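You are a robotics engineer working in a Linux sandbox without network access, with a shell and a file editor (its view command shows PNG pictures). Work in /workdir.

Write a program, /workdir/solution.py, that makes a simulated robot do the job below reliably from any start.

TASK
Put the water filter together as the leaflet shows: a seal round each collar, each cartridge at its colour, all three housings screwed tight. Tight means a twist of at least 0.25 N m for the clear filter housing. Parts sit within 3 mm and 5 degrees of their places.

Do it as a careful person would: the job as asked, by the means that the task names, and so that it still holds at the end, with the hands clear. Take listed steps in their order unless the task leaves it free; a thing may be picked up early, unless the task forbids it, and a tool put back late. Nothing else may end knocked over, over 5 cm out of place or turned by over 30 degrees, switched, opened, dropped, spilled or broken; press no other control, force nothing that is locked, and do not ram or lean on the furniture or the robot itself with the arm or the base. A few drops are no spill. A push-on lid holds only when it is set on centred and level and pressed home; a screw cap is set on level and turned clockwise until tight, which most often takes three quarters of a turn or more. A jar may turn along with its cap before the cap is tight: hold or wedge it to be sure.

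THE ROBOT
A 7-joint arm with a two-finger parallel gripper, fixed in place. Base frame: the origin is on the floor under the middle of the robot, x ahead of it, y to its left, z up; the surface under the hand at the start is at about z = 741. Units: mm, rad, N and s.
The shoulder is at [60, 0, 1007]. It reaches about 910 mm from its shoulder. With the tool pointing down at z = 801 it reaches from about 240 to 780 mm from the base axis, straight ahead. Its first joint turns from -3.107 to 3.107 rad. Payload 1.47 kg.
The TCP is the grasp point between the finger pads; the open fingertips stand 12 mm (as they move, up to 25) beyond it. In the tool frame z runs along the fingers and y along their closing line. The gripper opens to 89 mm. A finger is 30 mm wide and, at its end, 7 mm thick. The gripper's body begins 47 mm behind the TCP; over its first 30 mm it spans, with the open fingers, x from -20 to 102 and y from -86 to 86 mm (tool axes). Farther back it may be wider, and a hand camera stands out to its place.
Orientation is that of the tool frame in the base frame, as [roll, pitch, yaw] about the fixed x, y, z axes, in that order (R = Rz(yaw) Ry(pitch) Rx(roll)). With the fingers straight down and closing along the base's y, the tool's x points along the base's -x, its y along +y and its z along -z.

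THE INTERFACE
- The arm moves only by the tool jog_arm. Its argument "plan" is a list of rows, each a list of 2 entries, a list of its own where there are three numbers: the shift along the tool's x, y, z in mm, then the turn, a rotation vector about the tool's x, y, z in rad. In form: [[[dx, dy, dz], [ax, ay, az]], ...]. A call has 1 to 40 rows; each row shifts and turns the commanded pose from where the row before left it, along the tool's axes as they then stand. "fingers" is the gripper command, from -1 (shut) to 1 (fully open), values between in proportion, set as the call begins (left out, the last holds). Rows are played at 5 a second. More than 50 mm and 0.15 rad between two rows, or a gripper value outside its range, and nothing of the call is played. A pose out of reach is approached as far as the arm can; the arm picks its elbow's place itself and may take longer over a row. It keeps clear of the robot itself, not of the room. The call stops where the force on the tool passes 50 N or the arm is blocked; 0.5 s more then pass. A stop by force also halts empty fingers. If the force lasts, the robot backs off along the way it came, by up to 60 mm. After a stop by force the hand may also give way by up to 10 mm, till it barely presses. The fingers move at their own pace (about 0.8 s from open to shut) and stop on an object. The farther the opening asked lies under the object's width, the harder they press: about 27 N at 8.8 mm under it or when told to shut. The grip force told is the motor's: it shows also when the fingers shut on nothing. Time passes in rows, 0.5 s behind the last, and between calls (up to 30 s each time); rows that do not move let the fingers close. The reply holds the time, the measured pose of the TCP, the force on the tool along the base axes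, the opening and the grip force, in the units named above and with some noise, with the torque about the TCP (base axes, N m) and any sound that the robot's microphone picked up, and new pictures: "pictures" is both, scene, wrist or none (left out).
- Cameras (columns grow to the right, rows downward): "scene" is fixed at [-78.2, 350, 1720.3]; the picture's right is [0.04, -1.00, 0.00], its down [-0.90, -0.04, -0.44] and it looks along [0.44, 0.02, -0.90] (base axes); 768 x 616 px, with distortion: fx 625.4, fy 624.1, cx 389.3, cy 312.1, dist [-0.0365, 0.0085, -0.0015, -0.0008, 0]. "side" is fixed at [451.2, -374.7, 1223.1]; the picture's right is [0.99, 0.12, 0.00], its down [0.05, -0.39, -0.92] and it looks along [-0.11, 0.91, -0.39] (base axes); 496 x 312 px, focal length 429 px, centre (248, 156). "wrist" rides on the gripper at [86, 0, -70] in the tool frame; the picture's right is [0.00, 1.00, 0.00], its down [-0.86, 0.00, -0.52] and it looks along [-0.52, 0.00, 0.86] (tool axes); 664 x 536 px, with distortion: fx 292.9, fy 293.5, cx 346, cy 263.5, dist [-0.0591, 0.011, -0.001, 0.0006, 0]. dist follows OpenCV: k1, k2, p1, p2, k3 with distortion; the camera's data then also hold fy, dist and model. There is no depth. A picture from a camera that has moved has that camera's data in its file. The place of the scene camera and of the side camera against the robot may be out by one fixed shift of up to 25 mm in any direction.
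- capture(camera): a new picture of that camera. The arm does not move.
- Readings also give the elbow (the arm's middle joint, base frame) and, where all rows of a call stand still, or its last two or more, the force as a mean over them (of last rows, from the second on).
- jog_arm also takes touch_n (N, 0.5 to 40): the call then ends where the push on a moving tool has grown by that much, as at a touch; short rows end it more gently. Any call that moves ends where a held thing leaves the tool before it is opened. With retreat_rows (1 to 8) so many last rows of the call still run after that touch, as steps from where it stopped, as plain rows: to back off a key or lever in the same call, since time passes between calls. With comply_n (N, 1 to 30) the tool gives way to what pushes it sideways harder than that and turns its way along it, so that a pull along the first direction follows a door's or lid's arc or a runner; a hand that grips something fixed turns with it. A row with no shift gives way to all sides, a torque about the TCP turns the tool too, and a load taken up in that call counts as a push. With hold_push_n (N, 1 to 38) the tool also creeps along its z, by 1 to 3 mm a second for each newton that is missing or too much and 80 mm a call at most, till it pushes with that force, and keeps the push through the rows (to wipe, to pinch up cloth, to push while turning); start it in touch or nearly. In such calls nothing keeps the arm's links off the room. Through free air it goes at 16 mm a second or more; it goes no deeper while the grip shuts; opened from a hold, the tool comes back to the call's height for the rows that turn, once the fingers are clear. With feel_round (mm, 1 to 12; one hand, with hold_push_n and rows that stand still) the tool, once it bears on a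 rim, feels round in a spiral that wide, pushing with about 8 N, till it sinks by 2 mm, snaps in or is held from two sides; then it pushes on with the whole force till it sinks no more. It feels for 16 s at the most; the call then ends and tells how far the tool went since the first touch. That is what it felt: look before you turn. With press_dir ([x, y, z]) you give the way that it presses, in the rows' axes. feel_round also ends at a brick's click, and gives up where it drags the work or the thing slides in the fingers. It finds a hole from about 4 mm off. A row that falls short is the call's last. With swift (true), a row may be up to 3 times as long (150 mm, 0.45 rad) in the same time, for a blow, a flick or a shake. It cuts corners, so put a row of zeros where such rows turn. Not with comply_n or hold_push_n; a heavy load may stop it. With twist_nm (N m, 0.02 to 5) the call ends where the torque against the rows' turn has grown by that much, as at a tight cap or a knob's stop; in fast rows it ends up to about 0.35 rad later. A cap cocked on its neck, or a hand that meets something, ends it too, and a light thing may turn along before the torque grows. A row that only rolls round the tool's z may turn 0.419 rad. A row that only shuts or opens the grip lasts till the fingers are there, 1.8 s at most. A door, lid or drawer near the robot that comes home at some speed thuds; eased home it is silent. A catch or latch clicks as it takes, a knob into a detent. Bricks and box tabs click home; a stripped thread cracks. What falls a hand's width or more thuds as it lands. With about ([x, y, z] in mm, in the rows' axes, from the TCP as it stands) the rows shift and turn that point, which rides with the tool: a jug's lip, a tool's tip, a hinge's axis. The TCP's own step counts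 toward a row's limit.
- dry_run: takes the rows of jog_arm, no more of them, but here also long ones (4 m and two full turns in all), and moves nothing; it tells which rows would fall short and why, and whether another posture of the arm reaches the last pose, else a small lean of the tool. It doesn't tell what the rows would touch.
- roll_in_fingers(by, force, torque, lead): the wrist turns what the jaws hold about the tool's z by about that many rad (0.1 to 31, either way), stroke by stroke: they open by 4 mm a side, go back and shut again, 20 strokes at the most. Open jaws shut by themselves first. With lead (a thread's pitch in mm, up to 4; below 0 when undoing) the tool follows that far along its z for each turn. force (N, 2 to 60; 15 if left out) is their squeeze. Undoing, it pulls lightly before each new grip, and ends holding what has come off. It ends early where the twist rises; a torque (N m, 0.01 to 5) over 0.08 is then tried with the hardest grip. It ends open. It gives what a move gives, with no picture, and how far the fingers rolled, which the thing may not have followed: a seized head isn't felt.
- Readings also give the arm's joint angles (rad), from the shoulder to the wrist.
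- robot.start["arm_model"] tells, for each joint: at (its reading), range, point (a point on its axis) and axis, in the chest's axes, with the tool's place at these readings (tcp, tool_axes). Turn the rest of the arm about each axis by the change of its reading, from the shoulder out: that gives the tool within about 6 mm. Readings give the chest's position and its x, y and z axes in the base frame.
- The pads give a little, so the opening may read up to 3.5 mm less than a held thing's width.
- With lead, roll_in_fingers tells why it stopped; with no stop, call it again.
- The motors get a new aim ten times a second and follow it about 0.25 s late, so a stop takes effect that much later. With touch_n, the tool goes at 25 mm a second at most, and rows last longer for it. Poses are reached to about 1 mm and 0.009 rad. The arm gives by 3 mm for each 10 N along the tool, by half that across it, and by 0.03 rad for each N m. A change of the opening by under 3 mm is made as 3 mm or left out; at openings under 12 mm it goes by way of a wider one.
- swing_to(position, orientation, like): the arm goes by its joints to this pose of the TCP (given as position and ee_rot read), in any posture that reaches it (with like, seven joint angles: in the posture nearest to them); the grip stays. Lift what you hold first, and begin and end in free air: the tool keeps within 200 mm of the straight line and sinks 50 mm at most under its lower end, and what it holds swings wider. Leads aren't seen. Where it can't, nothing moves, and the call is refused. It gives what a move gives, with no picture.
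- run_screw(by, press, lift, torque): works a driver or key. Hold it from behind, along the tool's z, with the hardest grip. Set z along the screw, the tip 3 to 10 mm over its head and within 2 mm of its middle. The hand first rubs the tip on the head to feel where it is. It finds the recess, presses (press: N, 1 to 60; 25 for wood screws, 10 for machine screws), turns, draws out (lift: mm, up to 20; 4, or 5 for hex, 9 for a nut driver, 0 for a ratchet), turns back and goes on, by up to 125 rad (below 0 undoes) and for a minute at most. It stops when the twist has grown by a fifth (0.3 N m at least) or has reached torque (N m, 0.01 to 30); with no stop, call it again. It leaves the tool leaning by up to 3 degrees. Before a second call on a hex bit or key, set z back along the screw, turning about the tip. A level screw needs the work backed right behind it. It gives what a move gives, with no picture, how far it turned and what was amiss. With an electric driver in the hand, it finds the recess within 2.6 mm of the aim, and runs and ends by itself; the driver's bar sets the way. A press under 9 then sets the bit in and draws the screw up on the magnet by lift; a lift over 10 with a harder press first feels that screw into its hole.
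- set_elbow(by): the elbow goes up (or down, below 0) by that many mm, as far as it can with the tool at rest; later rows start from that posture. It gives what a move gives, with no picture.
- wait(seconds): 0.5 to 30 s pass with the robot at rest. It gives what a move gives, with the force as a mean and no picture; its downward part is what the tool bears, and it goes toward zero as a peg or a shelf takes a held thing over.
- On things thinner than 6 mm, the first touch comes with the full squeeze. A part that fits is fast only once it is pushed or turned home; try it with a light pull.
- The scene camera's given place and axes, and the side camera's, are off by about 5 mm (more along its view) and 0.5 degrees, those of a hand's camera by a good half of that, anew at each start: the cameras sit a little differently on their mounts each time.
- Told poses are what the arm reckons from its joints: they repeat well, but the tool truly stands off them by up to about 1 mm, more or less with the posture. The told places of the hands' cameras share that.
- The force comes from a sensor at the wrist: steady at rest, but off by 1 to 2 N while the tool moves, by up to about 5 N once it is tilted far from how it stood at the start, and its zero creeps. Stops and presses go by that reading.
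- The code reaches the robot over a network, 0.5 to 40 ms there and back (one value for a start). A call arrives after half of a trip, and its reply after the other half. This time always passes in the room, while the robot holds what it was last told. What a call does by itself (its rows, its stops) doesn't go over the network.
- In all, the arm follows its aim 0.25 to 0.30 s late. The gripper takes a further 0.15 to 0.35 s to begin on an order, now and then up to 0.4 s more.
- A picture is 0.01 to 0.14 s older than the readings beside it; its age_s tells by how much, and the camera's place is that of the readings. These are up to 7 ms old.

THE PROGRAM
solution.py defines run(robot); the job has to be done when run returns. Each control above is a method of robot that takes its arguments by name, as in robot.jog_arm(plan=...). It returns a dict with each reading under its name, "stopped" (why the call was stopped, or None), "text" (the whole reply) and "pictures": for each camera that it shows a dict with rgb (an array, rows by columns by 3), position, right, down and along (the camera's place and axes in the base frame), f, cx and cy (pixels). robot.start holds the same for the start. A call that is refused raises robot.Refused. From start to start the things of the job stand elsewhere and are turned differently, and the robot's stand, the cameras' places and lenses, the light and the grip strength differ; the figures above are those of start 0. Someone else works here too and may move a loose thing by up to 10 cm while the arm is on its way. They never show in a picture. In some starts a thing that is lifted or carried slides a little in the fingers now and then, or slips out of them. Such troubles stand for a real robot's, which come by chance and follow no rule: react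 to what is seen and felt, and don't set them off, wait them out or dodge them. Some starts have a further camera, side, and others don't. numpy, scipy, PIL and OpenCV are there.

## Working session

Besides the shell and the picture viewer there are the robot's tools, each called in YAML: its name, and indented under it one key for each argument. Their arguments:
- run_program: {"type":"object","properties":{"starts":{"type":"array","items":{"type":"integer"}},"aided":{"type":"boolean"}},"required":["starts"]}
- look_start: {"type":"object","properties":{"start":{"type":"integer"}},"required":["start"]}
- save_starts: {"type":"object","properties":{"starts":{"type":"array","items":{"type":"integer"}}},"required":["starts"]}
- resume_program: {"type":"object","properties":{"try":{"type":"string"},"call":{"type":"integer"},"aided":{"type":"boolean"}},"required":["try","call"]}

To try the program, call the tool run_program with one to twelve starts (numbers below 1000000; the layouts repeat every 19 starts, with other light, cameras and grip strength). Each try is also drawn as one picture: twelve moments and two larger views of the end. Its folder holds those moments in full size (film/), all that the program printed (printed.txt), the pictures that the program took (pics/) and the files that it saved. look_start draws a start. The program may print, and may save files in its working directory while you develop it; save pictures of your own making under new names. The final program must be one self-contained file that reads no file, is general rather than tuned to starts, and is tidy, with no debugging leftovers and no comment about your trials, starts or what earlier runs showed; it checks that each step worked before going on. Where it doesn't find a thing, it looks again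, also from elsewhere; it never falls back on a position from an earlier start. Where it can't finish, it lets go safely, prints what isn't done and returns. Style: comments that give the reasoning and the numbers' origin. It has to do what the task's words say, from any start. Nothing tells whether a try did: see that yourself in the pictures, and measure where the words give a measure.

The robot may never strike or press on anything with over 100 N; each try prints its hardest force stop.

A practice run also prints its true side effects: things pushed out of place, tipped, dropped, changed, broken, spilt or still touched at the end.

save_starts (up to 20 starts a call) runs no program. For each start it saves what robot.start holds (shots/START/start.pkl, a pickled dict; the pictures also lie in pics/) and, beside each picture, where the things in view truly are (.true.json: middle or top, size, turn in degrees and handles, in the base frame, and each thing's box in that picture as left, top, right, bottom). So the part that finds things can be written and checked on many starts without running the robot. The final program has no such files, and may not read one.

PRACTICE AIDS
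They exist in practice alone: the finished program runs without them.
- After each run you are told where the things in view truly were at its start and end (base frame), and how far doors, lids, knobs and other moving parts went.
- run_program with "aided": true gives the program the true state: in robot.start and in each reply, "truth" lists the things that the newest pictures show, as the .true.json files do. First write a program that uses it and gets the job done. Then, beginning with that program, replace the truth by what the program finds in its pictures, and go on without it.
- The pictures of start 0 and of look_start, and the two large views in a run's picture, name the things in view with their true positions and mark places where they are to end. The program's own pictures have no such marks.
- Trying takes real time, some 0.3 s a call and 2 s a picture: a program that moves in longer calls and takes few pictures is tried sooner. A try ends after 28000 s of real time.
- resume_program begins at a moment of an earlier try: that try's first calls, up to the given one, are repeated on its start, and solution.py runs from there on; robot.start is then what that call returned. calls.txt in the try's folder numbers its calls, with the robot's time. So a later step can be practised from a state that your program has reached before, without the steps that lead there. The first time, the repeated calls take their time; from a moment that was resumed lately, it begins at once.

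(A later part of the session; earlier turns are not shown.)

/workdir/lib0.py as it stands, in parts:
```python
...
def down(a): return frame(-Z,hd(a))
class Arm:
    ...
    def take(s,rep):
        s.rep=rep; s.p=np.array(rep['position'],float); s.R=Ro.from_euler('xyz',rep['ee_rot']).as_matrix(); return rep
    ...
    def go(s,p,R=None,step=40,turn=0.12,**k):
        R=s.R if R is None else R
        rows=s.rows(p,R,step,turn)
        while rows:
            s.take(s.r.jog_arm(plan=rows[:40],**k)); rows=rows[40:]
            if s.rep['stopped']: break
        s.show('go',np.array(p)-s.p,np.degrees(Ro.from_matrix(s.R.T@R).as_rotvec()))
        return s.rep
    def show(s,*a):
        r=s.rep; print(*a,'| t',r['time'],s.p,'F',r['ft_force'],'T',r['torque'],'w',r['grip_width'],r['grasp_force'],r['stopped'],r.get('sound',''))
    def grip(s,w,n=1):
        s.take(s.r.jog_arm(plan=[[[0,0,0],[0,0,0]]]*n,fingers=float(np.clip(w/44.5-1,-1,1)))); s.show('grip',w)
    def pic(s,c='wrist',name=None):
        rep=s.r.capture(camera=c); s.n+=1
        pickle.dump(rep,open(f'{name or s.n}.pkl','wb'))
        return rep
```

```bash
cd /workdir; ls runs/002_start0 runs/002_start0/*/; cut -c1-900 runs/002_start0/printed.txt | head -40; cat runs/002_start0/calls.txt | head -5 | cut -c1-300
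cat > mont.py <<'E'
import cv2,sys,numpy as np
def mont(ims,out,cols=2,w=None):
    ims=[cv2.imread(i) if isinstance(i,str) else i for i in ims]
    h0,w0=ims[0].shape[:2]
    if w: h0=int(h0*w/w0); w0=w
    ims=[cv2.resize(i,(w0,h0),interpolation=cv2.INTER_AREA if i.shape[1]>w0 else cv2.INTER_CUBIC) for i in ims]
    while len(ims)%cols: ims.append(np.zeros_like(ims[0]))
    cv2.imwrite(out,np.vstack([np.hstack(ims[i:i+cols]) for i in range(0,len(ims),cols)]))
if __name__=='__main__': mont(sys.argv[4:],sys.argv[1],int(sys.argv[2]),int(sys.argv[3]))
E
python3 mont.py v/a.png 3 664 runs/002_start0/pics/*wrist.png
```

```text
runs/002_start0:
1.pkl
10.pkl
2.pkl
3.pkl
4.pkl
5.pkl
6.pkl
7.pkl
8.pkl
9.pkl
calls.txt
film
film.png
pics
printed.txt
solution.py

runs/002_start0/film/:
00_0s.png
01_0s.png
02_6s.png
03_6s.png
04_6s.png
05_6s.png
06_11s.png
07_11s.png
08_17s.png
09_17s.png
10_19s.png
11_19s.png

runs/002_start0/pics/:
000_scene.json
000_scene.png
000_side.json
000_side.png
000_wrist.json
000_wrist.png
002_wrist.json
002_wrist.png
005_wrist.json
005_wrist.png
008_wrist.json
008_wrist.png
009_scene.json
009_scene.png
010_side.json
010_side.png
013_wrist.json
013_wrist.png
016_wrist.json
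016_wrist.png
018_wrist.json
018_wrist.png
022_wrist.json
022_wrist.png
025_wrist.json
025_wrist.png
[{'name': 'water filter base', 'centre': [307.0, 471.0, 804.0], 'size': [347.0, 105.0, 126.0], 'yaw': 132.0, 'tilt': 0, 'foot_top_z': [741.0, 867.0]}, {'name': 'red seal ring', 'centre': [216.0, 355.0, 755.0], 'size': [58.0, 58.0, 4.0], 'yaw': -49.0, 'tilt': 0, 'foot_top_z': [753.0, 757.0]}, {'name': 'white filter cartridge', 'centre': [521.0, 290.0, 796.0], 'size': [39.0, 39.0, 110.0], 'yaw': 131.0, 'tilt': 0, 'foot_top_z': [741.0, 851.0]}, {'name': 'red seal ring', 'centre': [272.0, 291.0, 755.0], 'size': [58.0, 58.0, 4.0], 'yaw': -49.0, 'tilt': 0, 'foot_top_z': [753.0, 757.0]}, {'name': 'black filter cartridge', 'centre': [426.0, 170.0, 796.0], 'size': [39.0, 39.0, 110.0], 'yaw': 50.0, 'tilt': 0, 'foot_top_z': [741.0, 851.0]}, {'name': 'red seal ring', 'centre': [329.0, 227.0, 755.0], 'size': [58.0, 58.0, 4.0], 'yaw': -49.0, 'tilt': 0, 'foot_top_z': [753.0, 757.0]}, {'name': 'orange f
go [-0.28  0.39 -0.51] [ 0.08  0.15 -0.18] | t 2.6 [325.  497.8 938.1] F [-0.7, -1.0, 0.0] T [0.14, -0.09, 0.01] w 88.8 0.0 None 
taken dict_keys(['stopped', 'text', 'taken', 'truth', 'pictures'])
{'stopped': None, 'text': 'would fall short: row 1 (row 1: the arm is stretched; short by 999.0 mm and 0.0 rad; no clear posture reaches the last pose from here)', 'would fall short': 'row 1 (row 1: the arm is stretched; short by 999.0 mm and 0.0 rad; no clear posture reaches the last pose from here)', 'truth': [{'name': 'water filter base', 'centre': [307.0, 471.0, 804.0], 'size': [347.0, 105.0, 126.0], 'yaw': 132.0, 'tilt': 0, 'foot_top_z': [741.0, 867.0]}, {'name': 'red seal ring', 'centre': [216.0, 355.0, 755.0], 'size': [58.0, 58.0, 4.0], 'yaw': -49.0, 'tilt': 0, 'foot_top_z': [753.0, 757.0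]}, {'name': 'white filter cartridge', 'centre': [521.0, 290.0, 796.0], 'size': [39.0, 39.0, 110.0], 'yaw': 131.0, 'tilt': 0, 'foot_top_z': [741.0, 851.0]}, {'name': 'red seal ring', 'centre': [272.0, 291.0, 755.0], 'size': [58.0, 58.0, 4.0], 'yaw': -49.0, 'tilt': 0, 'foot_top_z': [753.0, 757.0]},
go [ 0.78 -0.1   1.4 ] [-0.25 -0.37  0.27] | t 4.0 [324.8 499.6 846.2] F [-0.2, -1.0, -0.4] T [0.11, -0.02, -0.02] w 88.8 0.0 None 
go [-0.39 -0.21 -0.81] [0.03 0.23 0.03] | t 5.6 [305.3 468.  856.5] F [0.1, -0.3, -0.1] T [0.03, 0.0, 0.0] w 88.8 0.1 None 
go [0.5 0.1 0. ] [ 0.06 -0.   -0.  ] | t 7.0 [ 304.8  467.9 1006.5] F [0.2, 0.0, 0.1] T [-0.01, 0.03, -0.01] w 88.8 0.0 None 
go [-1.07  0.8  -0.12] [-0.29  0.02 -0.25] | t 8.3 [ 385.8  483.2 1024.2] F [0.5, 0.4, 0.1] T [-0.06, 0.05, 0.0] w 88.8 0.1 None 
go [ 0.23 -0.08  0.14] [0.06 0.23 0.08] | t 10.8 [216.7 332.9 939.3] F [0.5, 0.5, 0.3] T [-0.1, 0.07, 0.01] w 88.8 0.0 None 
go [ 0.53 -0.04  0.15] [ 0.15 -0.28  0.19] | t 12.7 [280.7 305.2 819.7] F [-0.1, -0.7, 0.1] T [0.1, -0.03, -0.01] w 88.8 0.1 None 
go [ 0.1 -0.7 -0.7] [-0.    0.34  0.  ] | t 14.1 [280.6 305.9 970.4] F [0.1, -0.8, 0.0] T [0.11, 0.01, -0.02] w 88.8 0.0 None 
go [0.52 0.16 0.85] [-0.03 -0.56 -0.22] | t 16.5 [ 51.6 484.8 890.3] F [-0.3, -0.5, 0.1] T [0.06, -0.04, 0.01] w 88.8 0.0 None 
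go [-0.7  1.3  0.1] [ 0.    0.17 -0.  ] | t 17.7 [ 52.3 483.5 990.2] F [-0.2, -0.6, -0.3] T [0.07, -0.03, 0.01] w 88.8 0.1 None 
go [-0.17 -1.16 -0.18] [ 0.2  -0.29  0.29] | t 18.9 [ 91.1 574.4 956.3] F [-0.2, 0.1, 0.2] T [0.01, -0.02, 0.0] w 88.8 0.1 None 
time: 18.9
position: [91.1, 574.4, 956.3]
ee_rot: [3.138, -0.009, -1.595]
ft_force: [-0.2, 0.1, 0.2]
torque: [0.01, -0.02, 0.0]
grip_width: 88.8
grasp_force: 0.1
joint angles: [0.649, 0.7, 1.203, 1.552, -0.658, 1.358, -2.768]
elbow: [192.0, 162.2, 1219.0]
joints allow a turn about the tool's z of: [6.109, -0.349]
chest position: [-0.1, -0.1, 1007.1]
chest axes: [[1.0, 0.0, 0.0], [0.0, 1.0, 0.0], [0.0, 0.0, 1.0]]
1 2.6 s jog_arm
2 2.7 s capture
3 2.7 s dry_run
4 4.0 s jog_arm
5 4.0 s capture
```

View /workdir/v/a.png

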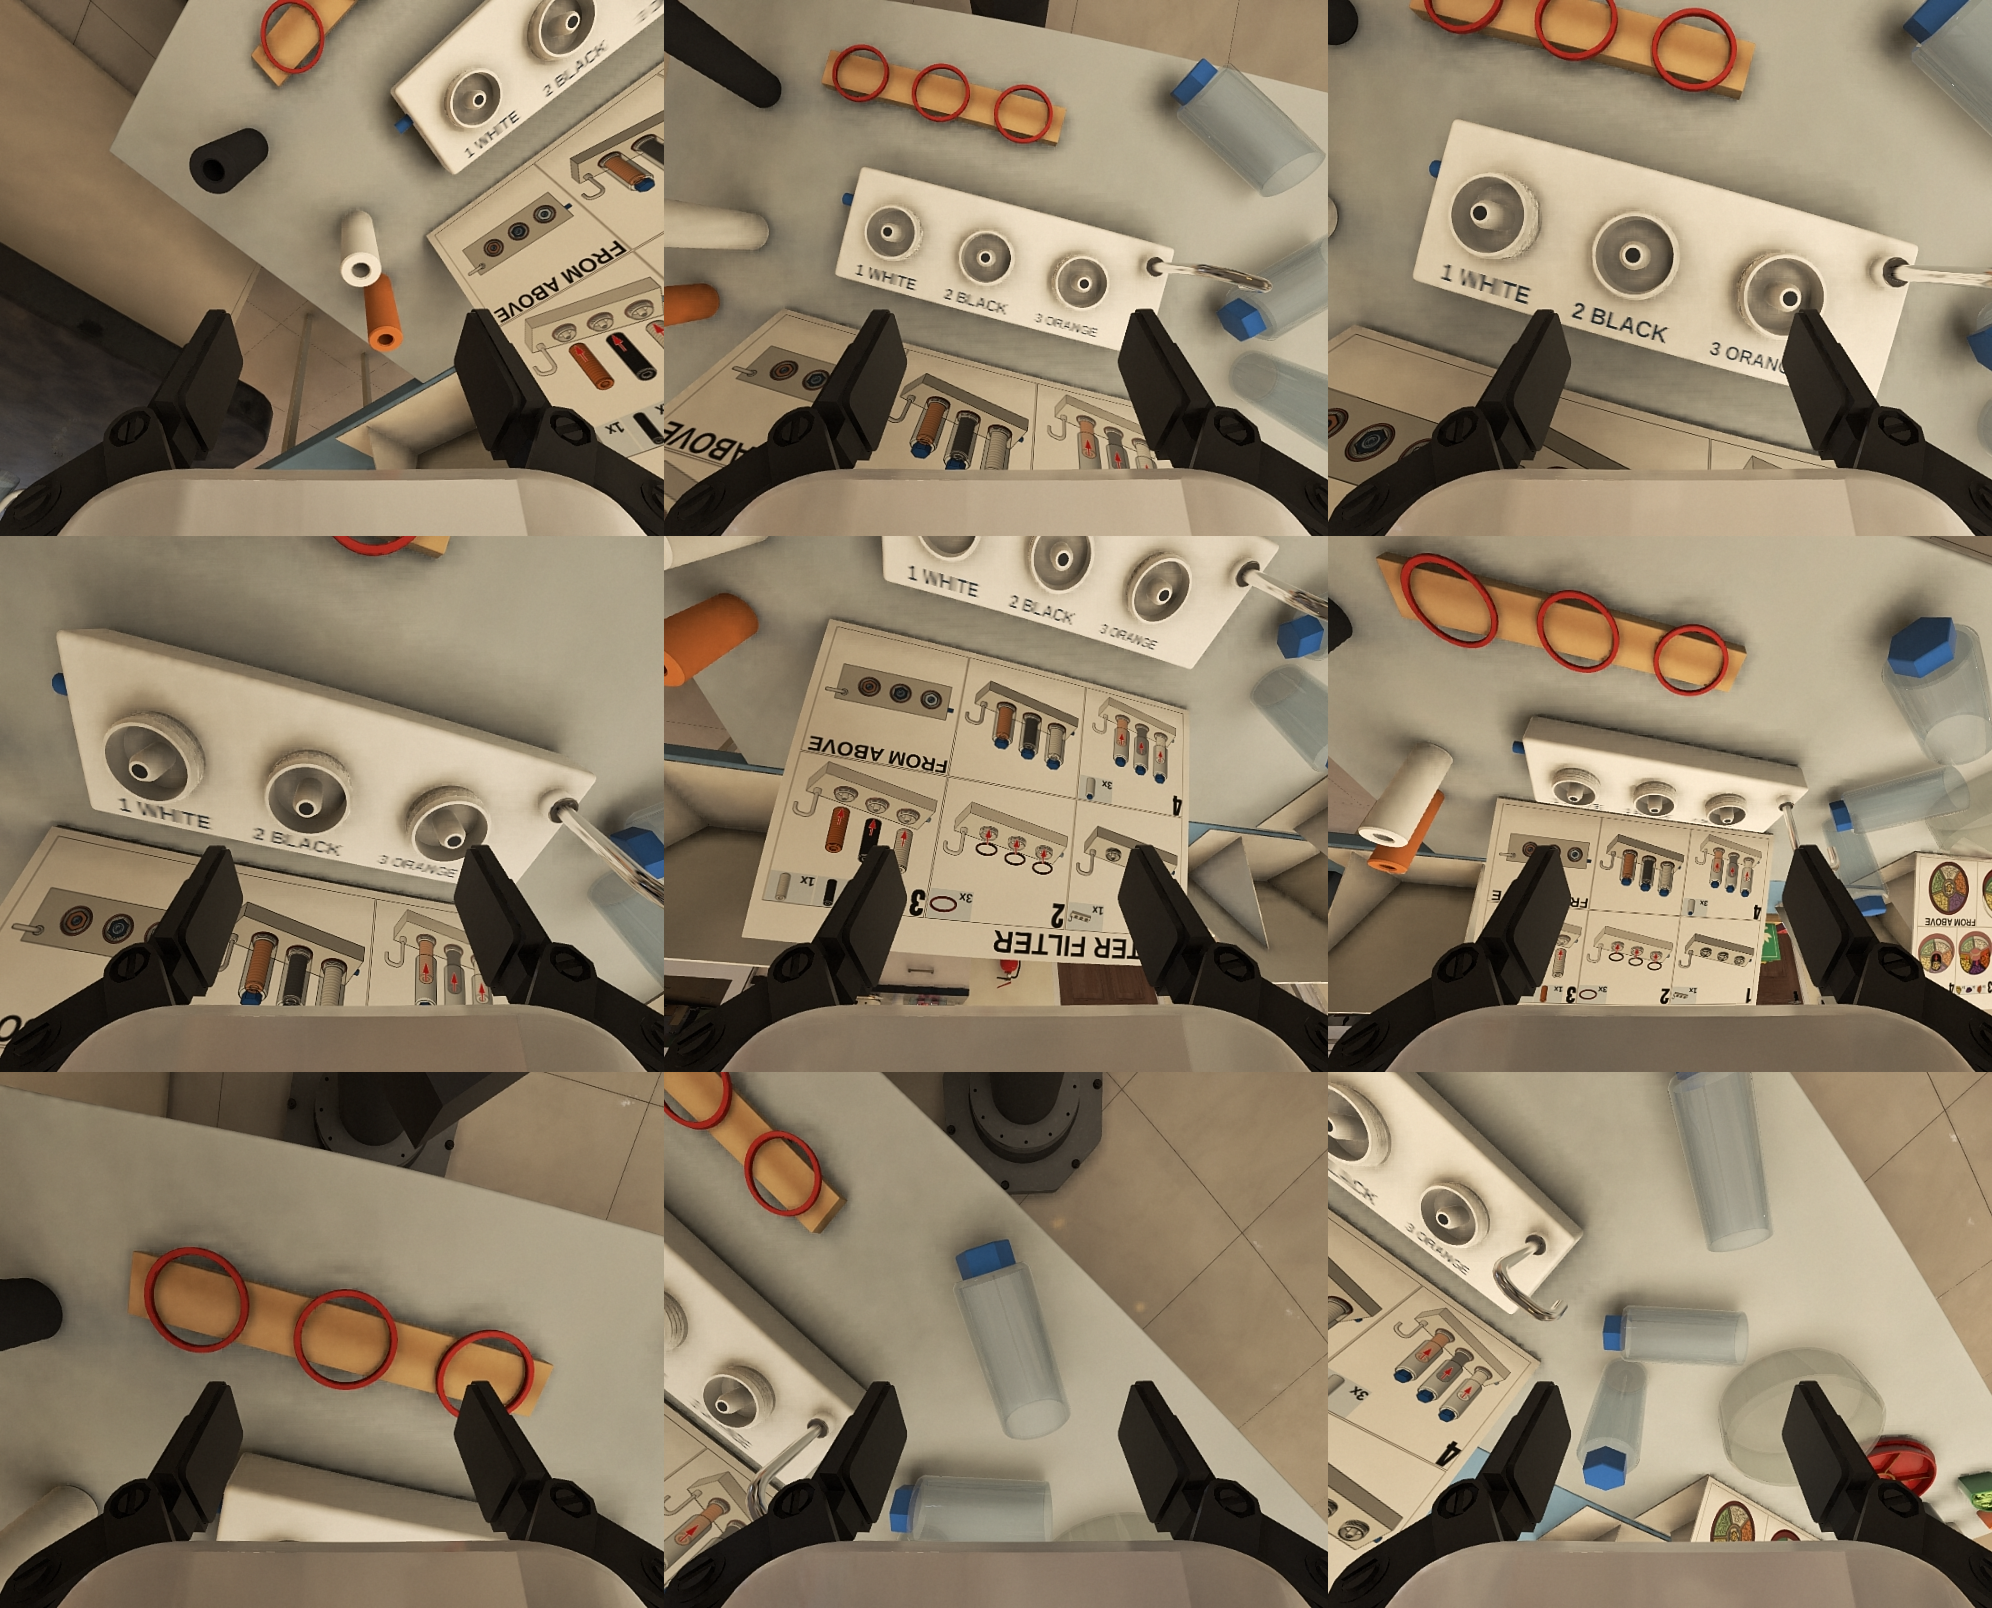

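```bash
cd /workdir; cat > cam0.py <<'E'
import numpy as np, cv2, json, pickle
np.set_printoptions(precision=2,suppress=True,linewidth=200)
class Cam:
    def __init__(s,d):
        s.rgb=d.get('rgb'); s.p=np.array(d['position'],float); s.R=np.column_stack([d['right'],d['down'],d['along']])
        s.K=np.array([[d['f'],0,d['cx']],[0,d.get('fy',d['f']),d['cy']],[0,0,1.]]); s.D=np.array(d.get('dist',[0]*5),float)
    def px(s,P):
        P=np.asarray(P,float); q=(P.reshape(-1,3)-s.p)@s.R
        return cv2.projectPoints(q,np.zeros(3),np.zeros(3),s.K,s.D)[0].reshape(P.shape[:-1]+(2,))
    def ray(s,uv):
        uv=np.asarray(uv,float); n=cv2.undistortPoints(uv.reshape(-1,1,2),s.K,s.D).reshape(-1,2)
        d=np.c_[n,np.ones(len(n))]@s.R.T; d/=np.linalg.norm(d,axis=1)[:,None]; return d.reshape(uv.shape[:-1]+(3,))
    def at(s,uv,z):
        d=s.ray(uv); return s.p+d*((z-s.p[2])/d[...,2:3])
def loadd(f):
    d=json.load(open(f.replace('.png','.json'))); d['rgb']=cv2.imread(f)[...,::-1].copy(); return d
def load(f): return Cam(loadd(f))
def tri(cs,uvs):
    A=np.zeros((3,3));b=np.zeros(3)
    for c,uv in zip(cs,uvs):
        d=c.ray(uv);M=np.eye(3)-np.outer(d,d);A+=M;b+=M@c.p
    P=np.linalg.solve(A,b); return P,[np.round(c.px(P)-uv,1) for c,uv in zip(cs,uvs)]
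E
cat > m1.py <<'E'
from cam0 import *
from mont import mont
D='runs/002_start0/pics/'
cs=[load(D+f'{i:03d}_wrist.png') for i in (0,2,5,8,13,22,25)]
def dot(c,P):
    u=np.round(c.px(P)).astype(int); 
    if not(15<u[0]<650 and 12<u[1]<450): return None
    g=c.rgb[u[1]-12:u[1]+13,u[0]-12:u[0]+13].mean(2)
    m=(g<70).astype(np.uint8);n,l,st,ce=cv2.connectedComponentsWithStats(m)
    if n<2: return None
    k=1+np.argmin(np.linalg.norm(ce[1:]-12,axis=1)); return ce[k]+u-12
for uv in [(152,212),(304,255),(462,298)]:
    P=cs[2].at(uv,806)
    for it in range(2):
        o=[(c,dot(c,P)) for c in cs]; o=[x for x in o if x[1] is not None]
        P,r=tri(*zip(*o))
    print(P,r)
print('corner',tri(cs[1:4],[(199,167),(127,120),(57,95)]))
print('corner',tri(cs[1:4],[(510,249),(590,245),(596,240)]))
print('corner',tri(cs[1:4],[(171,275),(85,279),(92,272)]))
a=cs[2].rgb[190:320,240:370,::-1];b=cs[3].rgb[190:320,240:370,::-1];c=load(D+'016_wrist.png').rgb[200:300,200:300,::-1]
mont([a,b,c,cs[5].rgb[160:380,240:460,::-1],cs[6].rgb[220:420,240:440,::-1],load(D+'018_wrist.png').rgb[200:330,280:410,::-1]],'v/a.png',3,520)
E
python3 m1.py
```

```text
[375.56 393.66 804.25] [array([-0.8,  1.3]), array([ 1.1, -0.4]), array([-0.1, -1.7]), array([0.8, 2.4])]
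[321.05 454.64 804.15] [array([-2.6,  4.1]), array([-0.1, -0.5]), array([ 0. , -1.1]), array([0.3, 2.5]), array([ 3.3, -1.4])]
[266.55 516.7  803.1 ] [array([-1.4,  0.4]), array([0.3, 0.5]), array([-0.5,  2.6]), array([ 1.1, -0.4]), array([-0.4,  0.8]), array([ 2.1, -2.3])]
corner (array([371.82, 323.83, 778.12]), [array([-0.3,  0.4]), array([-0.2, -0.9]), array([1.2, 0.3])])
corner (array([174.8 , 541.76, 776.66]), [array([-0.9,  0.1]), array([0.2, 0.6]), array([ 1.5, -0.4])])
corner (array([447.92, 391.06, 777.68]), [array([-0.1, -0.2]), array([-0.9,  0.2]), array([ 1.1, -0. ])])
```

View /workdir/v/a.png

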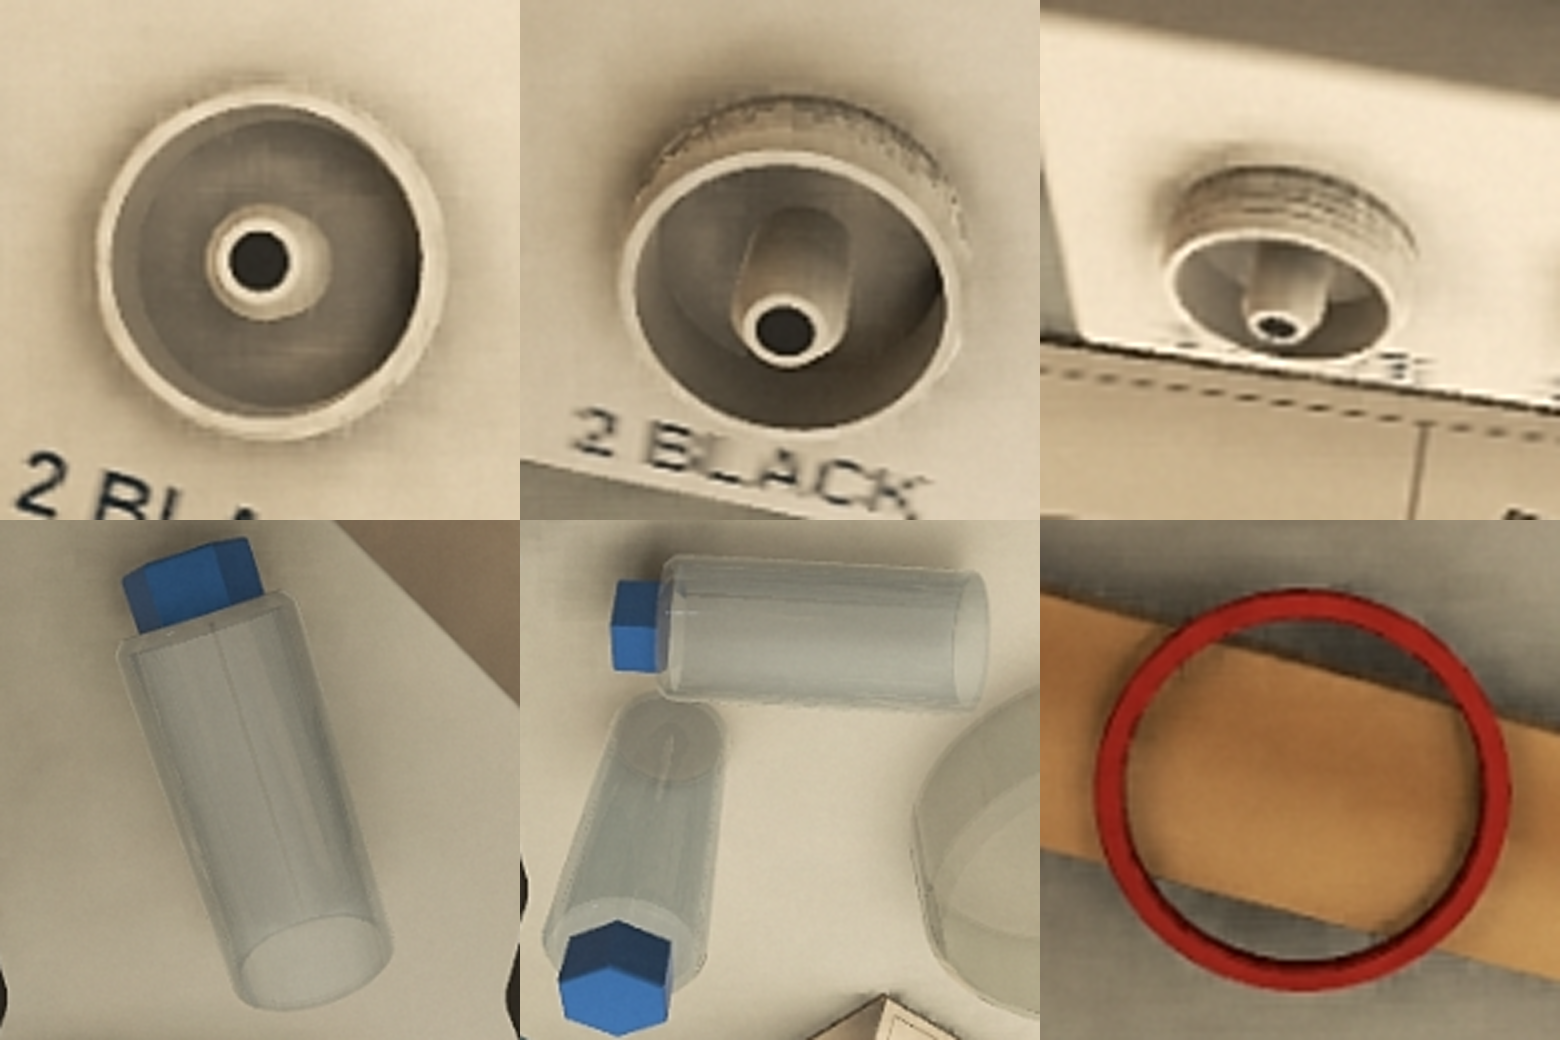

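```bash
cd /workdir; cat >> m1.py <<'E'
from scipy.optimize import least_squares
from scipy.spatial.transform import Rotation as Ro
import copy
Ps=[np.array(p) for p in [[375.56,393.66,804.25],[321.05,454.64,804.15],[266.55,516.7,803.1]]]
obs=[(i,k,dot(c,P)) for i,c in enumerate(cs) for k,P in enumerate(Ps)]; obs=[o for o in obs if o[2] is not None]
def cor(c,x):
    c=copy.copy(c); c.p=c.p+c.R@x[:3]; c.R=c.R@Ro.from_rotvec(np.radians(x[3:6])).as_matrix(); return c
def res(x):
    return np.r_[np.concatenate([cor(cs[i],x).px(x[6:9]+(k-1)*x[10]*np.array([np.cos(x[9]),np.sin(x[9]),0]))-uv for i,k,uv in obs])/0.5,x[:3]/3,x[3:6]/0.3]
r=least_squares(res,np.r_[np.zeros(6),Ps[1],2.3,82]);print(r.x,r.fun*0.5,np.sqrt(np.diag(np.linalg.inv(r.jac.T@r.jac))))
x=r.x;c2=[cor(c,x) for c in cs]
u=np.array([np.cos(x[9]),np.sin(x[9]),0]);B=np.array([u,[-u[1],u[0],0],[0,0,1]])
for uv in [[(199,167),(127,120),(57,95)],[(510,249),(590,245),(596,240)],[(171,275),(85,279),(92,272)],[(494,266),(568,271),(566,271)]]:
    P,e=tri(c2[1:4],uv);print(B@(P-x[6:9]),P,e)
ims=[]
for c in (c2[2],c2[3],cor(load(D+'016_wrist.png'),x)):
    o=np.round(c.px(x[6:9]-[0,0,14])).astype(int)-60
    im=cv2.resize(c.rgb[o[1]:o[1]+120,o[0]:o[0]+120,::-1],None,fx=5,fy=5,interpolation=cv2.INTER_CUBIC)
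    t=np.linspace(0,6.283,50)
    for rr,dz,col in [(23,-10,(0,0,255)),(20.5,-10,(0,255,0)),(24,-26,(255,0,0)),(4,0,(0,0,255))]:
        for q in c.px(x[6:9]+np.c_[rr*np.cos(t),rr*np.sin(t),t*0+dz]): cv2.circle(im,tuple(np.round((q-o+.5)*5-.5).astype(int)),1,col,-1)
    ims.append(im)
mont(ims,'v/a.png',3)
for i in range(20):
    s=pickle.load(open(f'shots/{i}/start.pkl','rb'));print(i,s['pictures']['side']['position'])
mont([cv2.imread(f'shots/{i}/pics/000_wrist.png')[290:480,140:560] for i in range(9)],'v/b.png',3)
E
python3 m1.py | tail -n +7
```

```text
[  1.31   4.03   0.51  -0.02  -0.22   0.24 323.28 458.51 802.74   2.3   83.17] [ 0.09 -0.74 -0.69  0.81  0.05 -0.03 -0.17  0.01 -0.54  0.22 -1.81 -0.86 -0.75 -0.12  1.    0.25  1.69  0.62  0.22  0.51 -0.98  0.44  0.98 -0.64 -0.77 -1.02 -0.18  1.13  1.87 -0.99  0.22  0.67  0.08
 -0.03 -0.37  0.4 ] [0.47 0.42 0.34 0.1  0.08 0.07 0.47 0.4  0.31 0.   0.17]
[-131.7    50.1   -24.66] [373.28 326.77 778.08] [array([-0.5,  0.1]), array([-1.2, -1.2]), array([3.2, 0.9])]
[161.43  51.06 -24.56] [177.89 545.29 778.18] [array([-0.4, -0.1]), array([1.4, 0.3]), array([-0.7, -0.4])]
[-131.74  -51.4   -24.06] [449.2  394.15 778.68] [array([-0.2, -0.3]), array([-2. ,  0.1]), array([ 2.4, -0.2])]
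[145.96  31.1  -14.75] [203.09 546.97 787.99] [array([-0.8,  0.1]), array([3.6, 0. ]), array([-2.1, -0.8])]
0 [ 451.2 -374.7 1223.1]
1 [ 661.5 -596.4 1256.2]
2 [-766.9  951.  1228.9]
3 [ 850.8 -490.  1070.9]
4 [ 805.6 -258.4 1167.8]
5 [ 450.9 -494.9 1306.1]
6 [ 611.7 -824.7 1428.8]
7 [-251.6 -764.5 1086.3]
8 [-305.1  559.5 1193.8]
9 [-348.4  604.2 1262.8]
10 [ 603.5 -486.  1193. ]
11 [-280.4  670.  1153.7]
12 [ 876.4 -184.8 1258. ]
13 [-349.   472.8 1209.8]
14 [ 755.8 -493.5 1286.1]
15 [-304.1  687.1 1236.4]
16 [ 877.7 -231.2 1262.2]
17 [-216.2 -618.4 1098.6]
18 [-505.   281.7 1147.5]
19 [ 503.8 -672.  1411.3]
```

View /workdir/v/a.png

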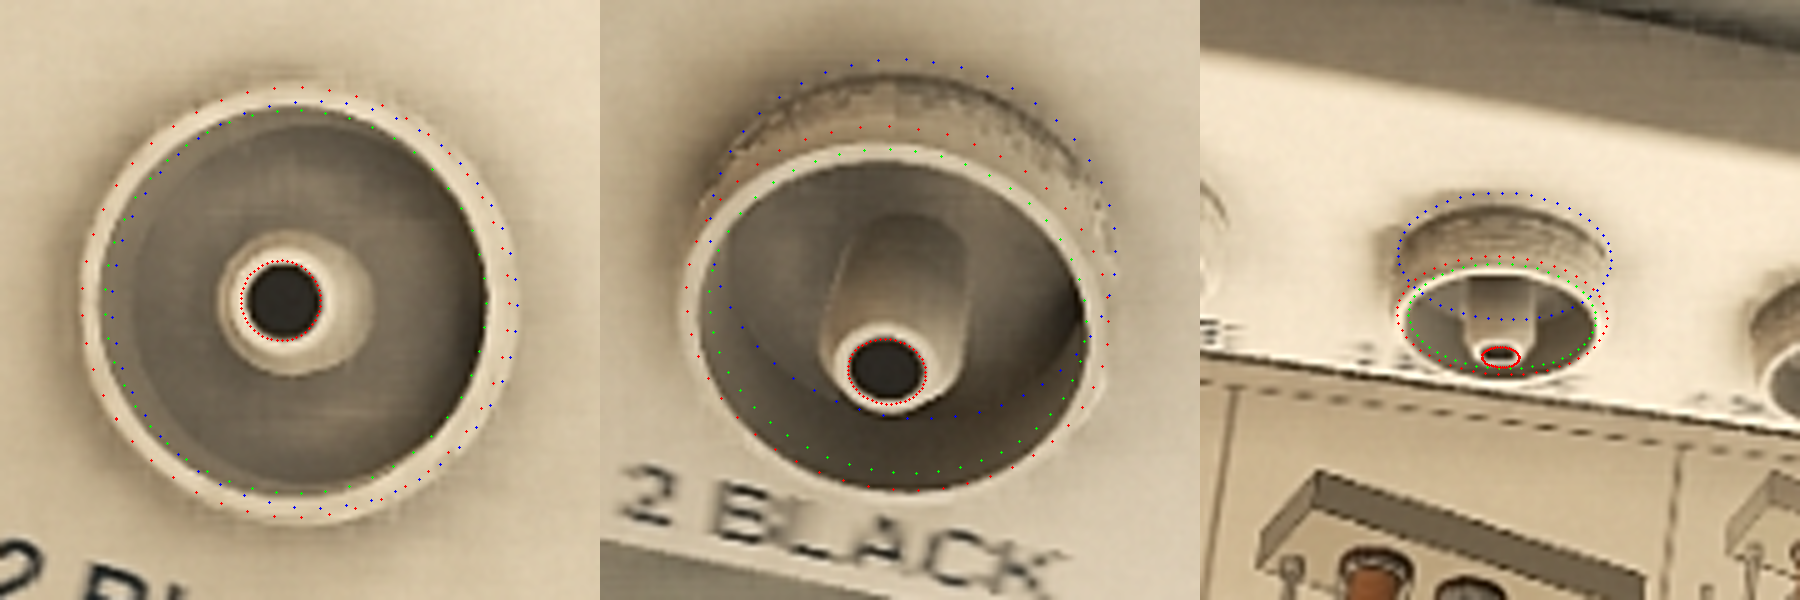

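View /workdir/v/b.png

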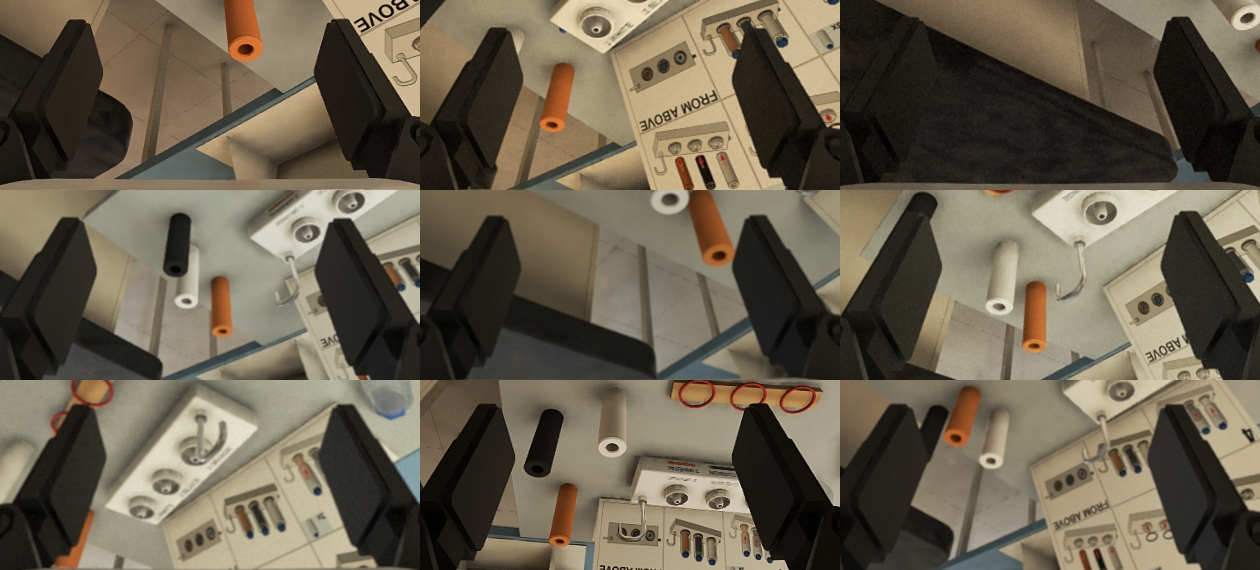

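View /workdir/runs/002_start0/film.png

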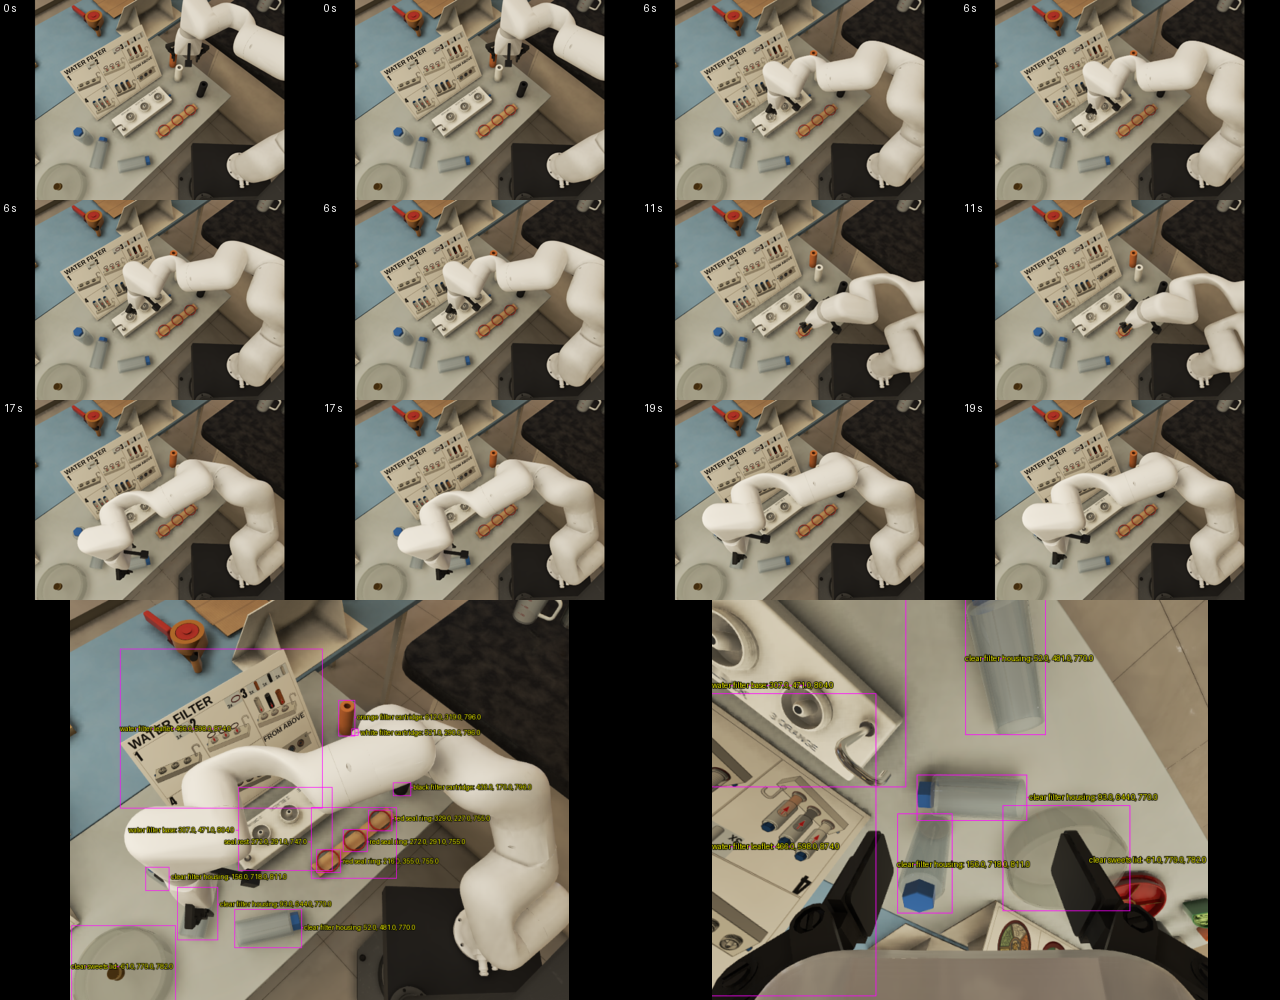

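```bash
cd /workdir; cat lib0.py > solution.py; cat >> solution.py <<'E'
def run(robot):
    a=Arm(robot)
    az=np.radians(-139)
    R=down(az)
    p=np.array([370,300,790.])
    a.go(p+[0,0,150],R);a.go(p,R)
    for i in range(2): a.take(robot.wait(seconds=0.5)); a.show('wait')
    for i in range(3): a.go(p,R)
    a.take(robot.wait(seconds=0.5)); a.show('wait')
    for w in (89,75,66,58,50,39,20,0):
        a.grip(w,2)
        a.go(p-[0,0,45],R,step=2,touch_n=3); a.go(p,R)
    a.grip(72)
    R=down(np.radians(-49-180))
    r=np.array([272,291,755.])
    a.go(r+[0,0,150],down(az));a.go(r+[0,0,150],R); print(a.rep['joint angles']);a.pic()
    a.go(r+[0,0,16],R);a.go(r+[0,0,16],R);a.pic()
    a.grip(62,2);a.pic();a.grip(57,2);a.pic()
    a.go(r+[0,0,40],R);a.pic()
    a.grip(54,2);a.pic();a.grip(50,2);a.pic();a.grip(40,2);a.pic()
E
```

```text
(no output)
```

run_program:
  starts: [0]
  aided: true

```text
start 0: the program ran to its end; ended at 54 s after 51 calls; force stops 0; side effects: none; picture: runs/003_start0/film.png
truly, at the start (base frame, mm): water filter base middle [307.0, 471.0, 804.0], turned 132.0 degrees; red seal ring middle [216.0, 355.0, 755.0], turned -49.0 degrees; white filter cartridge middle [521.0, 290.0, 796.0], turned 131.0 degrees; red seal ring middle [272.0, 291.0, 755.0], turned -49.0 degrees; black filter cartridge middle [426.0, 170.0, 796.0], turned 50.0 degrees; red seal ring middle [329.0, 227.0, 755.0], turned -49.0 degrees; orange filter cartridge middle [612.0, 319.0, 796.0], turned 16.0 degrees; clear filter housing middle [52.0, 481.0, 770.0], turned -75.0 degrees; clear filter housing middle [93.0, 644.0, 770.0], turned -5.0 degrees; clear filter housing middle [156.0, 718.0, 811.0], turned -64.0 degrees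; seal rest middle [272.0, 291.0, 747.0], turned -49.0 degrees; water filter leaflet middle [466.0, 598.0, 874.0], turned -48.0 degrees
truly, at the end (base frame, mm): water filter base middle [307.0, 471.0, 804.0], turned 132.0 degrees; red seal ring middle [216.0, 355.0, 755.0], turned -49.0 degrees; white filter cartridge middle [521.0, 290.0, 796.0], turned 131.0 degrees; red seal ring middle [271.0, 291.0, 755.0], turned -48.0 degrees; black filter cartridge middle [426.0, 170.0, 796.0], turned 50.0 degrees; red seal ring middle [329.0, 227.0, 755.0], turned -49.0 degrees; orange filter cartridge middle [612.0, 319.0, 796.0], turned 16.0 degrees; clear filter housing middle [52.0, 481.0, 770.0], turned -75.0 degrees; clear filter housing middle [93.0, 644.0, 770.0], turned -5.0 degrees; clear filter housing middle [156.0, 718.0, 811.0], turned -64.0 degrees; seal rest middle [272.0, 291.0, 747.0], turned -49.0 degrees; water filter leaflet middle [466.0, 598.0, 874.0], turned -48.0 degrees
ow 3: the force on the tool changed by as much as was asked; the commanded pose now lies on the row's line, as far along as the tool got 
go [  4.   -7.  -12.3] [1.82 1.07 1.11] | t 30.5 [366.  307.  802.3] F [-12.0, 0.2, 27.5] T [0.79, 0.52, 0.27] w 42.0 7.3 None 
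grip 20 | t 32.1 [363.5 310.3 803.8] F [-14.7, 5.0, 29.4] T [0.74, 0.43, 0.27] w 23.2 8.0 None 
go [  6.4 -10.5 -58.9] [1.94 1.35 1.63] | t 33.1 [363.6 310.5 803.9] F [0.3, -0.1, 1.0] T [0.03, 0.01, -0.01] w 20.0 0.0 stopped in row 2: the force on the tool changed by as much as was asked; the commanded pose now lies on the row's line, as far along as the tool got 
go [  5.5  -9.5 -13.8] [1.59 0.96 1.1 ] | t 33.9 [364.5 309.5 803.8] F [-13.6, 3.8, 28.7] T [0.65, 0.39, 0.19] w 22.8 7.2 None 
grip 0 | t 35.3 [364.7 309.9 803.4] F [-12.6, 7.0, 26.0] T [0.47, 0.14, 0.17] w 0.0 22.2 None 
go [  5.7 -10.3 -58.2] [1.48 1.07 1.33] | t 36.3 [364.3 310.3 803.2] F [-0.5, 0.2, 1.1] T [0.03, -0.01, 0.01] w 0.0 21.8 stopped in row 2: the force on the tool changed by as much as was asked; the commanded pose now lies on the row's line, as far along as the tool got 
go [  3.9  -9.5 -13.5] [0.9  1.14 0.93] | t 37.0 [366.1 309.5 803.5] F [-11.4, 7.2, 24.1] T [0.48, 0.17, 0.18] w 0.0 22.2 None 
grip 72 | t 39.3 [366.5 309.4 803.4] F [0.1, -0.1, -0.1] T [0.01, 0.01, 0.0] w 72.0 0.1 None 
go [-4.7  5.5 12.9] [-0.77 -0.98 -0.8 ] | t 40.7 [276.7 285.5 892.1] F [0.3, -0.1, 0.3] T [0.02, 0.04, -0.01] w 72.0 0.0 None 
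go [-0.5 -0.2 -0.3] [-0.38 -0.   -0.02] | t 43.9 [272.5 291.2 905.3] F [0.4, -0.1, 0.0] T [0.01, 0.05, -0.01] w 72.0 0.1 None 
[2.007, -0.534, -1.007, 2.491, -0.522, 1.03, -0.925]
go [ 0.3  0.2 -0.3] [-0.03  0.06 -0.14] | t 45.3 [271.7 290.8 771.3] F [-0.2, -0.4, 0.5] T [0.05, -0.05, -0.01] w 72.0 0.1 None 
go [-0.3  0.  -0.2] [ 0.09  0.06 -0.14] | t 46.1 [272.3 291.  771.2] F [0.0, -0.2, 0.1] T [0.01, 0.0, 0.0] w 72.0 0.1 None 
grip 62 | t 47.5 [272.3 291.  771.2] F [0.0, -0.2, 0.1] T [0.01, 0.0, 0.0] w 62.0 0.1 None 
grip 57 | t 48.7 [272.3 291.  771.2] F [0.1, -0.2, -0.1] T [0.02, 0.0, 0.0] w 57.2 0.7 None 
go [-0.2  0.4  0.3] [ 0.03 -0.11  0.32] | t 49.6 [272.2 290.6 794.7] F [0.4, -0.5, 0.1] T [0.05, 0.05, 0.0] w 56.8 0.0 None 
grip 54 | t 51.1 [271.9 290.9 794.9] F [0.1, -0.1, -0.2] T [0.02, 0.0, 0.0] w 54.0 0.0 None 
grip 50 | t 52.6 [271.9 290.9 794.9] F [0.2, -0.1, -0.1] T [0.01, 0.02, 0.0] w 50.0 0.1 None 
grip 40 | t 54.0 [271.9 290.9 794.9] F [0.1, -0.1, -0.2] T [0.02, 0.02, 0.0] w 40.0 0.1 None
```

```bash
cd /workdir; cut -c1-190 runs/003_start0/printed.txt | head -22; python3 mont.py v/a.png 4 450 runs/003_start0/pics/*wrist.png
```

```text
go [0.2 0.3 0.7] [-0.02  0.    0.17] | t 2.0 [369.8 299.7 939.3] F [0.0, -0.4, -0.1] T [0.06, -0.02, -0.01] w 88.8 0.0 None 
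go [ 0.2 -0.8 -1.3] [ 0.21 -0.    0.23] | t 5.0 [369.8 300.8 791.3] F [-0.7, -0.1, 1.7] T [0.07, 0.03, 0.03] w 88.8 0.1 None 
wait | t 6.0 [370.3 300.4 791.3] F [-0.6, -0.1, 1.0] T [0.05, 0.01, 0.02] w 88.8 0.0 None 
wait | t 7.0 [370.3 300.4 791.3] F [-0.6, -0.3, 0.9] T [0.05, 0.01, 0.03] w 88.8 0.5 None 
go [-0.1 -0.9 -0.9] [ 0.43  0.12 -0.23] | t 7.8 [370.1 300.9 790.9] F [-1.3, -1.1, 3.7] T [0.18, 0.09, 0.09] w 89.2 0.2 None 
go [-0.3 -0.4 -1.5] [-0.09  0.23 -0.11] | t 8.5 [370.3 300.4 791.5] F [-0.4, 0.3, 5.0] T [0.26, 0.12, 0.01] w 88.8 0.1 None 
go [-0.3 -0.5 -0.9] [ 0.55  0.   -0.11] | t 9.3 [370.3 300.5 790.9] F [0.1, 1.3, 6.2] T [0.32, 0.13, 0.0] w 89.2 0.6 None 
wait | t 10.3 [369.7 301.1 790.5] F [-0.2, 1.5, 6.8] T [0.34, 0.14, -0.01] w 89.2 0.6 None 
grip 89 | t 11.3 [369.7 301.1 790.5] F [-0.1, 1.5, 6.7] T [0.33, 0.15, 0.0] w 89.2 0.4 None 
go [  0.5  -0.2 -45.6] [ 0.49 -0.11 -0.  ] | t 12.3 [369.5 300.2 790.6] F [0.7, -0.2, 2.2] T [0.11, 0.04, -0.03] w 89.2 0.7 stopped in row 3: the force on the tool changed by as much as was 
go [ 0.   0.3 -1.8] [-0.61 -0.11  0.06] | t 13.1 [370.  299.7 791.8] F [-0.4, 0.1, 4.6] T [0.26, 0.09, -0.01] w 89.2 0.0 None 
grip 75 | t 14.4 [367.9 302.3 795.5] F [-4.0, 1.3, 10.9] T [0.51, 0.24, 0.12] w 76.8 5.1 None 
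go [  2.5  -2.3 -50.9] [0.72 0.51 0.69] | t 15.4 [367.5 302.3 795.9] F [-0.5, -1.1, 2.1] T [0.1, 0.05, 0.04] w 75.2 0.5 stopped in row 2: the force on the tool changed by as much as was aske
go [ 1.5 -2.4 -4.7] [0.78 0.23 0.52] | t 16.2 [368.5 302.4 794.7] F [-6.7, -1.7, 12.4] T [0.52, 0.32, 0.28] w 77.2 6.7 None 
grip 66 | t 17.5 [367.3 304.4 797.2] F [-8.4, -1.3, 17.3] T [0.66, 0.42, 0.37] w 68.8 7.1 None 
go [  3.1  -4.7 -52.6] [1.53 0.67 1.33] | t 18.6 [366.9 304.7 797.6] F [-0.7, -0.8, 2.6] T [0.09, 0.05, 0.03] w 66.5 0.6 stopped in row 3: the force on the tool changed by as much as was ask
go [ 2.5 -4.  -7.2] [1.18 0.51 0.69] | t 19.3 [367.5 304.  797.2] F [-8.8, -1.6, 17.9] T [0.68, 0.42, 0.34] w 68.8 6.9 None 
grip 58 | t 21.2 [366.3 305.5 799. ] F [-9.9, 1.7, 19.0] T [0.74, 0.47, 0.29] w 61.2 7.8 None 
go [  3.8  -5.3 -54.4] [1.65 0.9  1.1 ] | t 22.2 [366.2 305.3 799.4] F [-0.3, -1.1, 2.8] T [0.08, 0.03, 0.03] w 58.5 0.1 stopped in row 2: the force on the tool changed by as much as was ask
go [ 3.6 -5.2 -8.9] [1.19 0.68 0.92] | t 22.9 [366.4 305.2 798.9] F [-10.3, -2.0, 20.8] T [0.7, 0.49, 0.35] w 60.8 7.2 None 
grip 50 | t 24.9 [365.7 306.6 800.5] F [-11.2, -0.1, 23.8] T [0.79, 0.5, 0.3] w 52.8 8.5 None 
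go [  4.8  -7.  -55.9] [1.71 0.95 1.39] | t 25.8 [365.2 307.  800.9] F [-0.9, 0.0, 1.7] T [0.06, 0.03, 0.03] w 50.0 0.3 stopped in row 2: the force on the tool changed by as much as was aske
```

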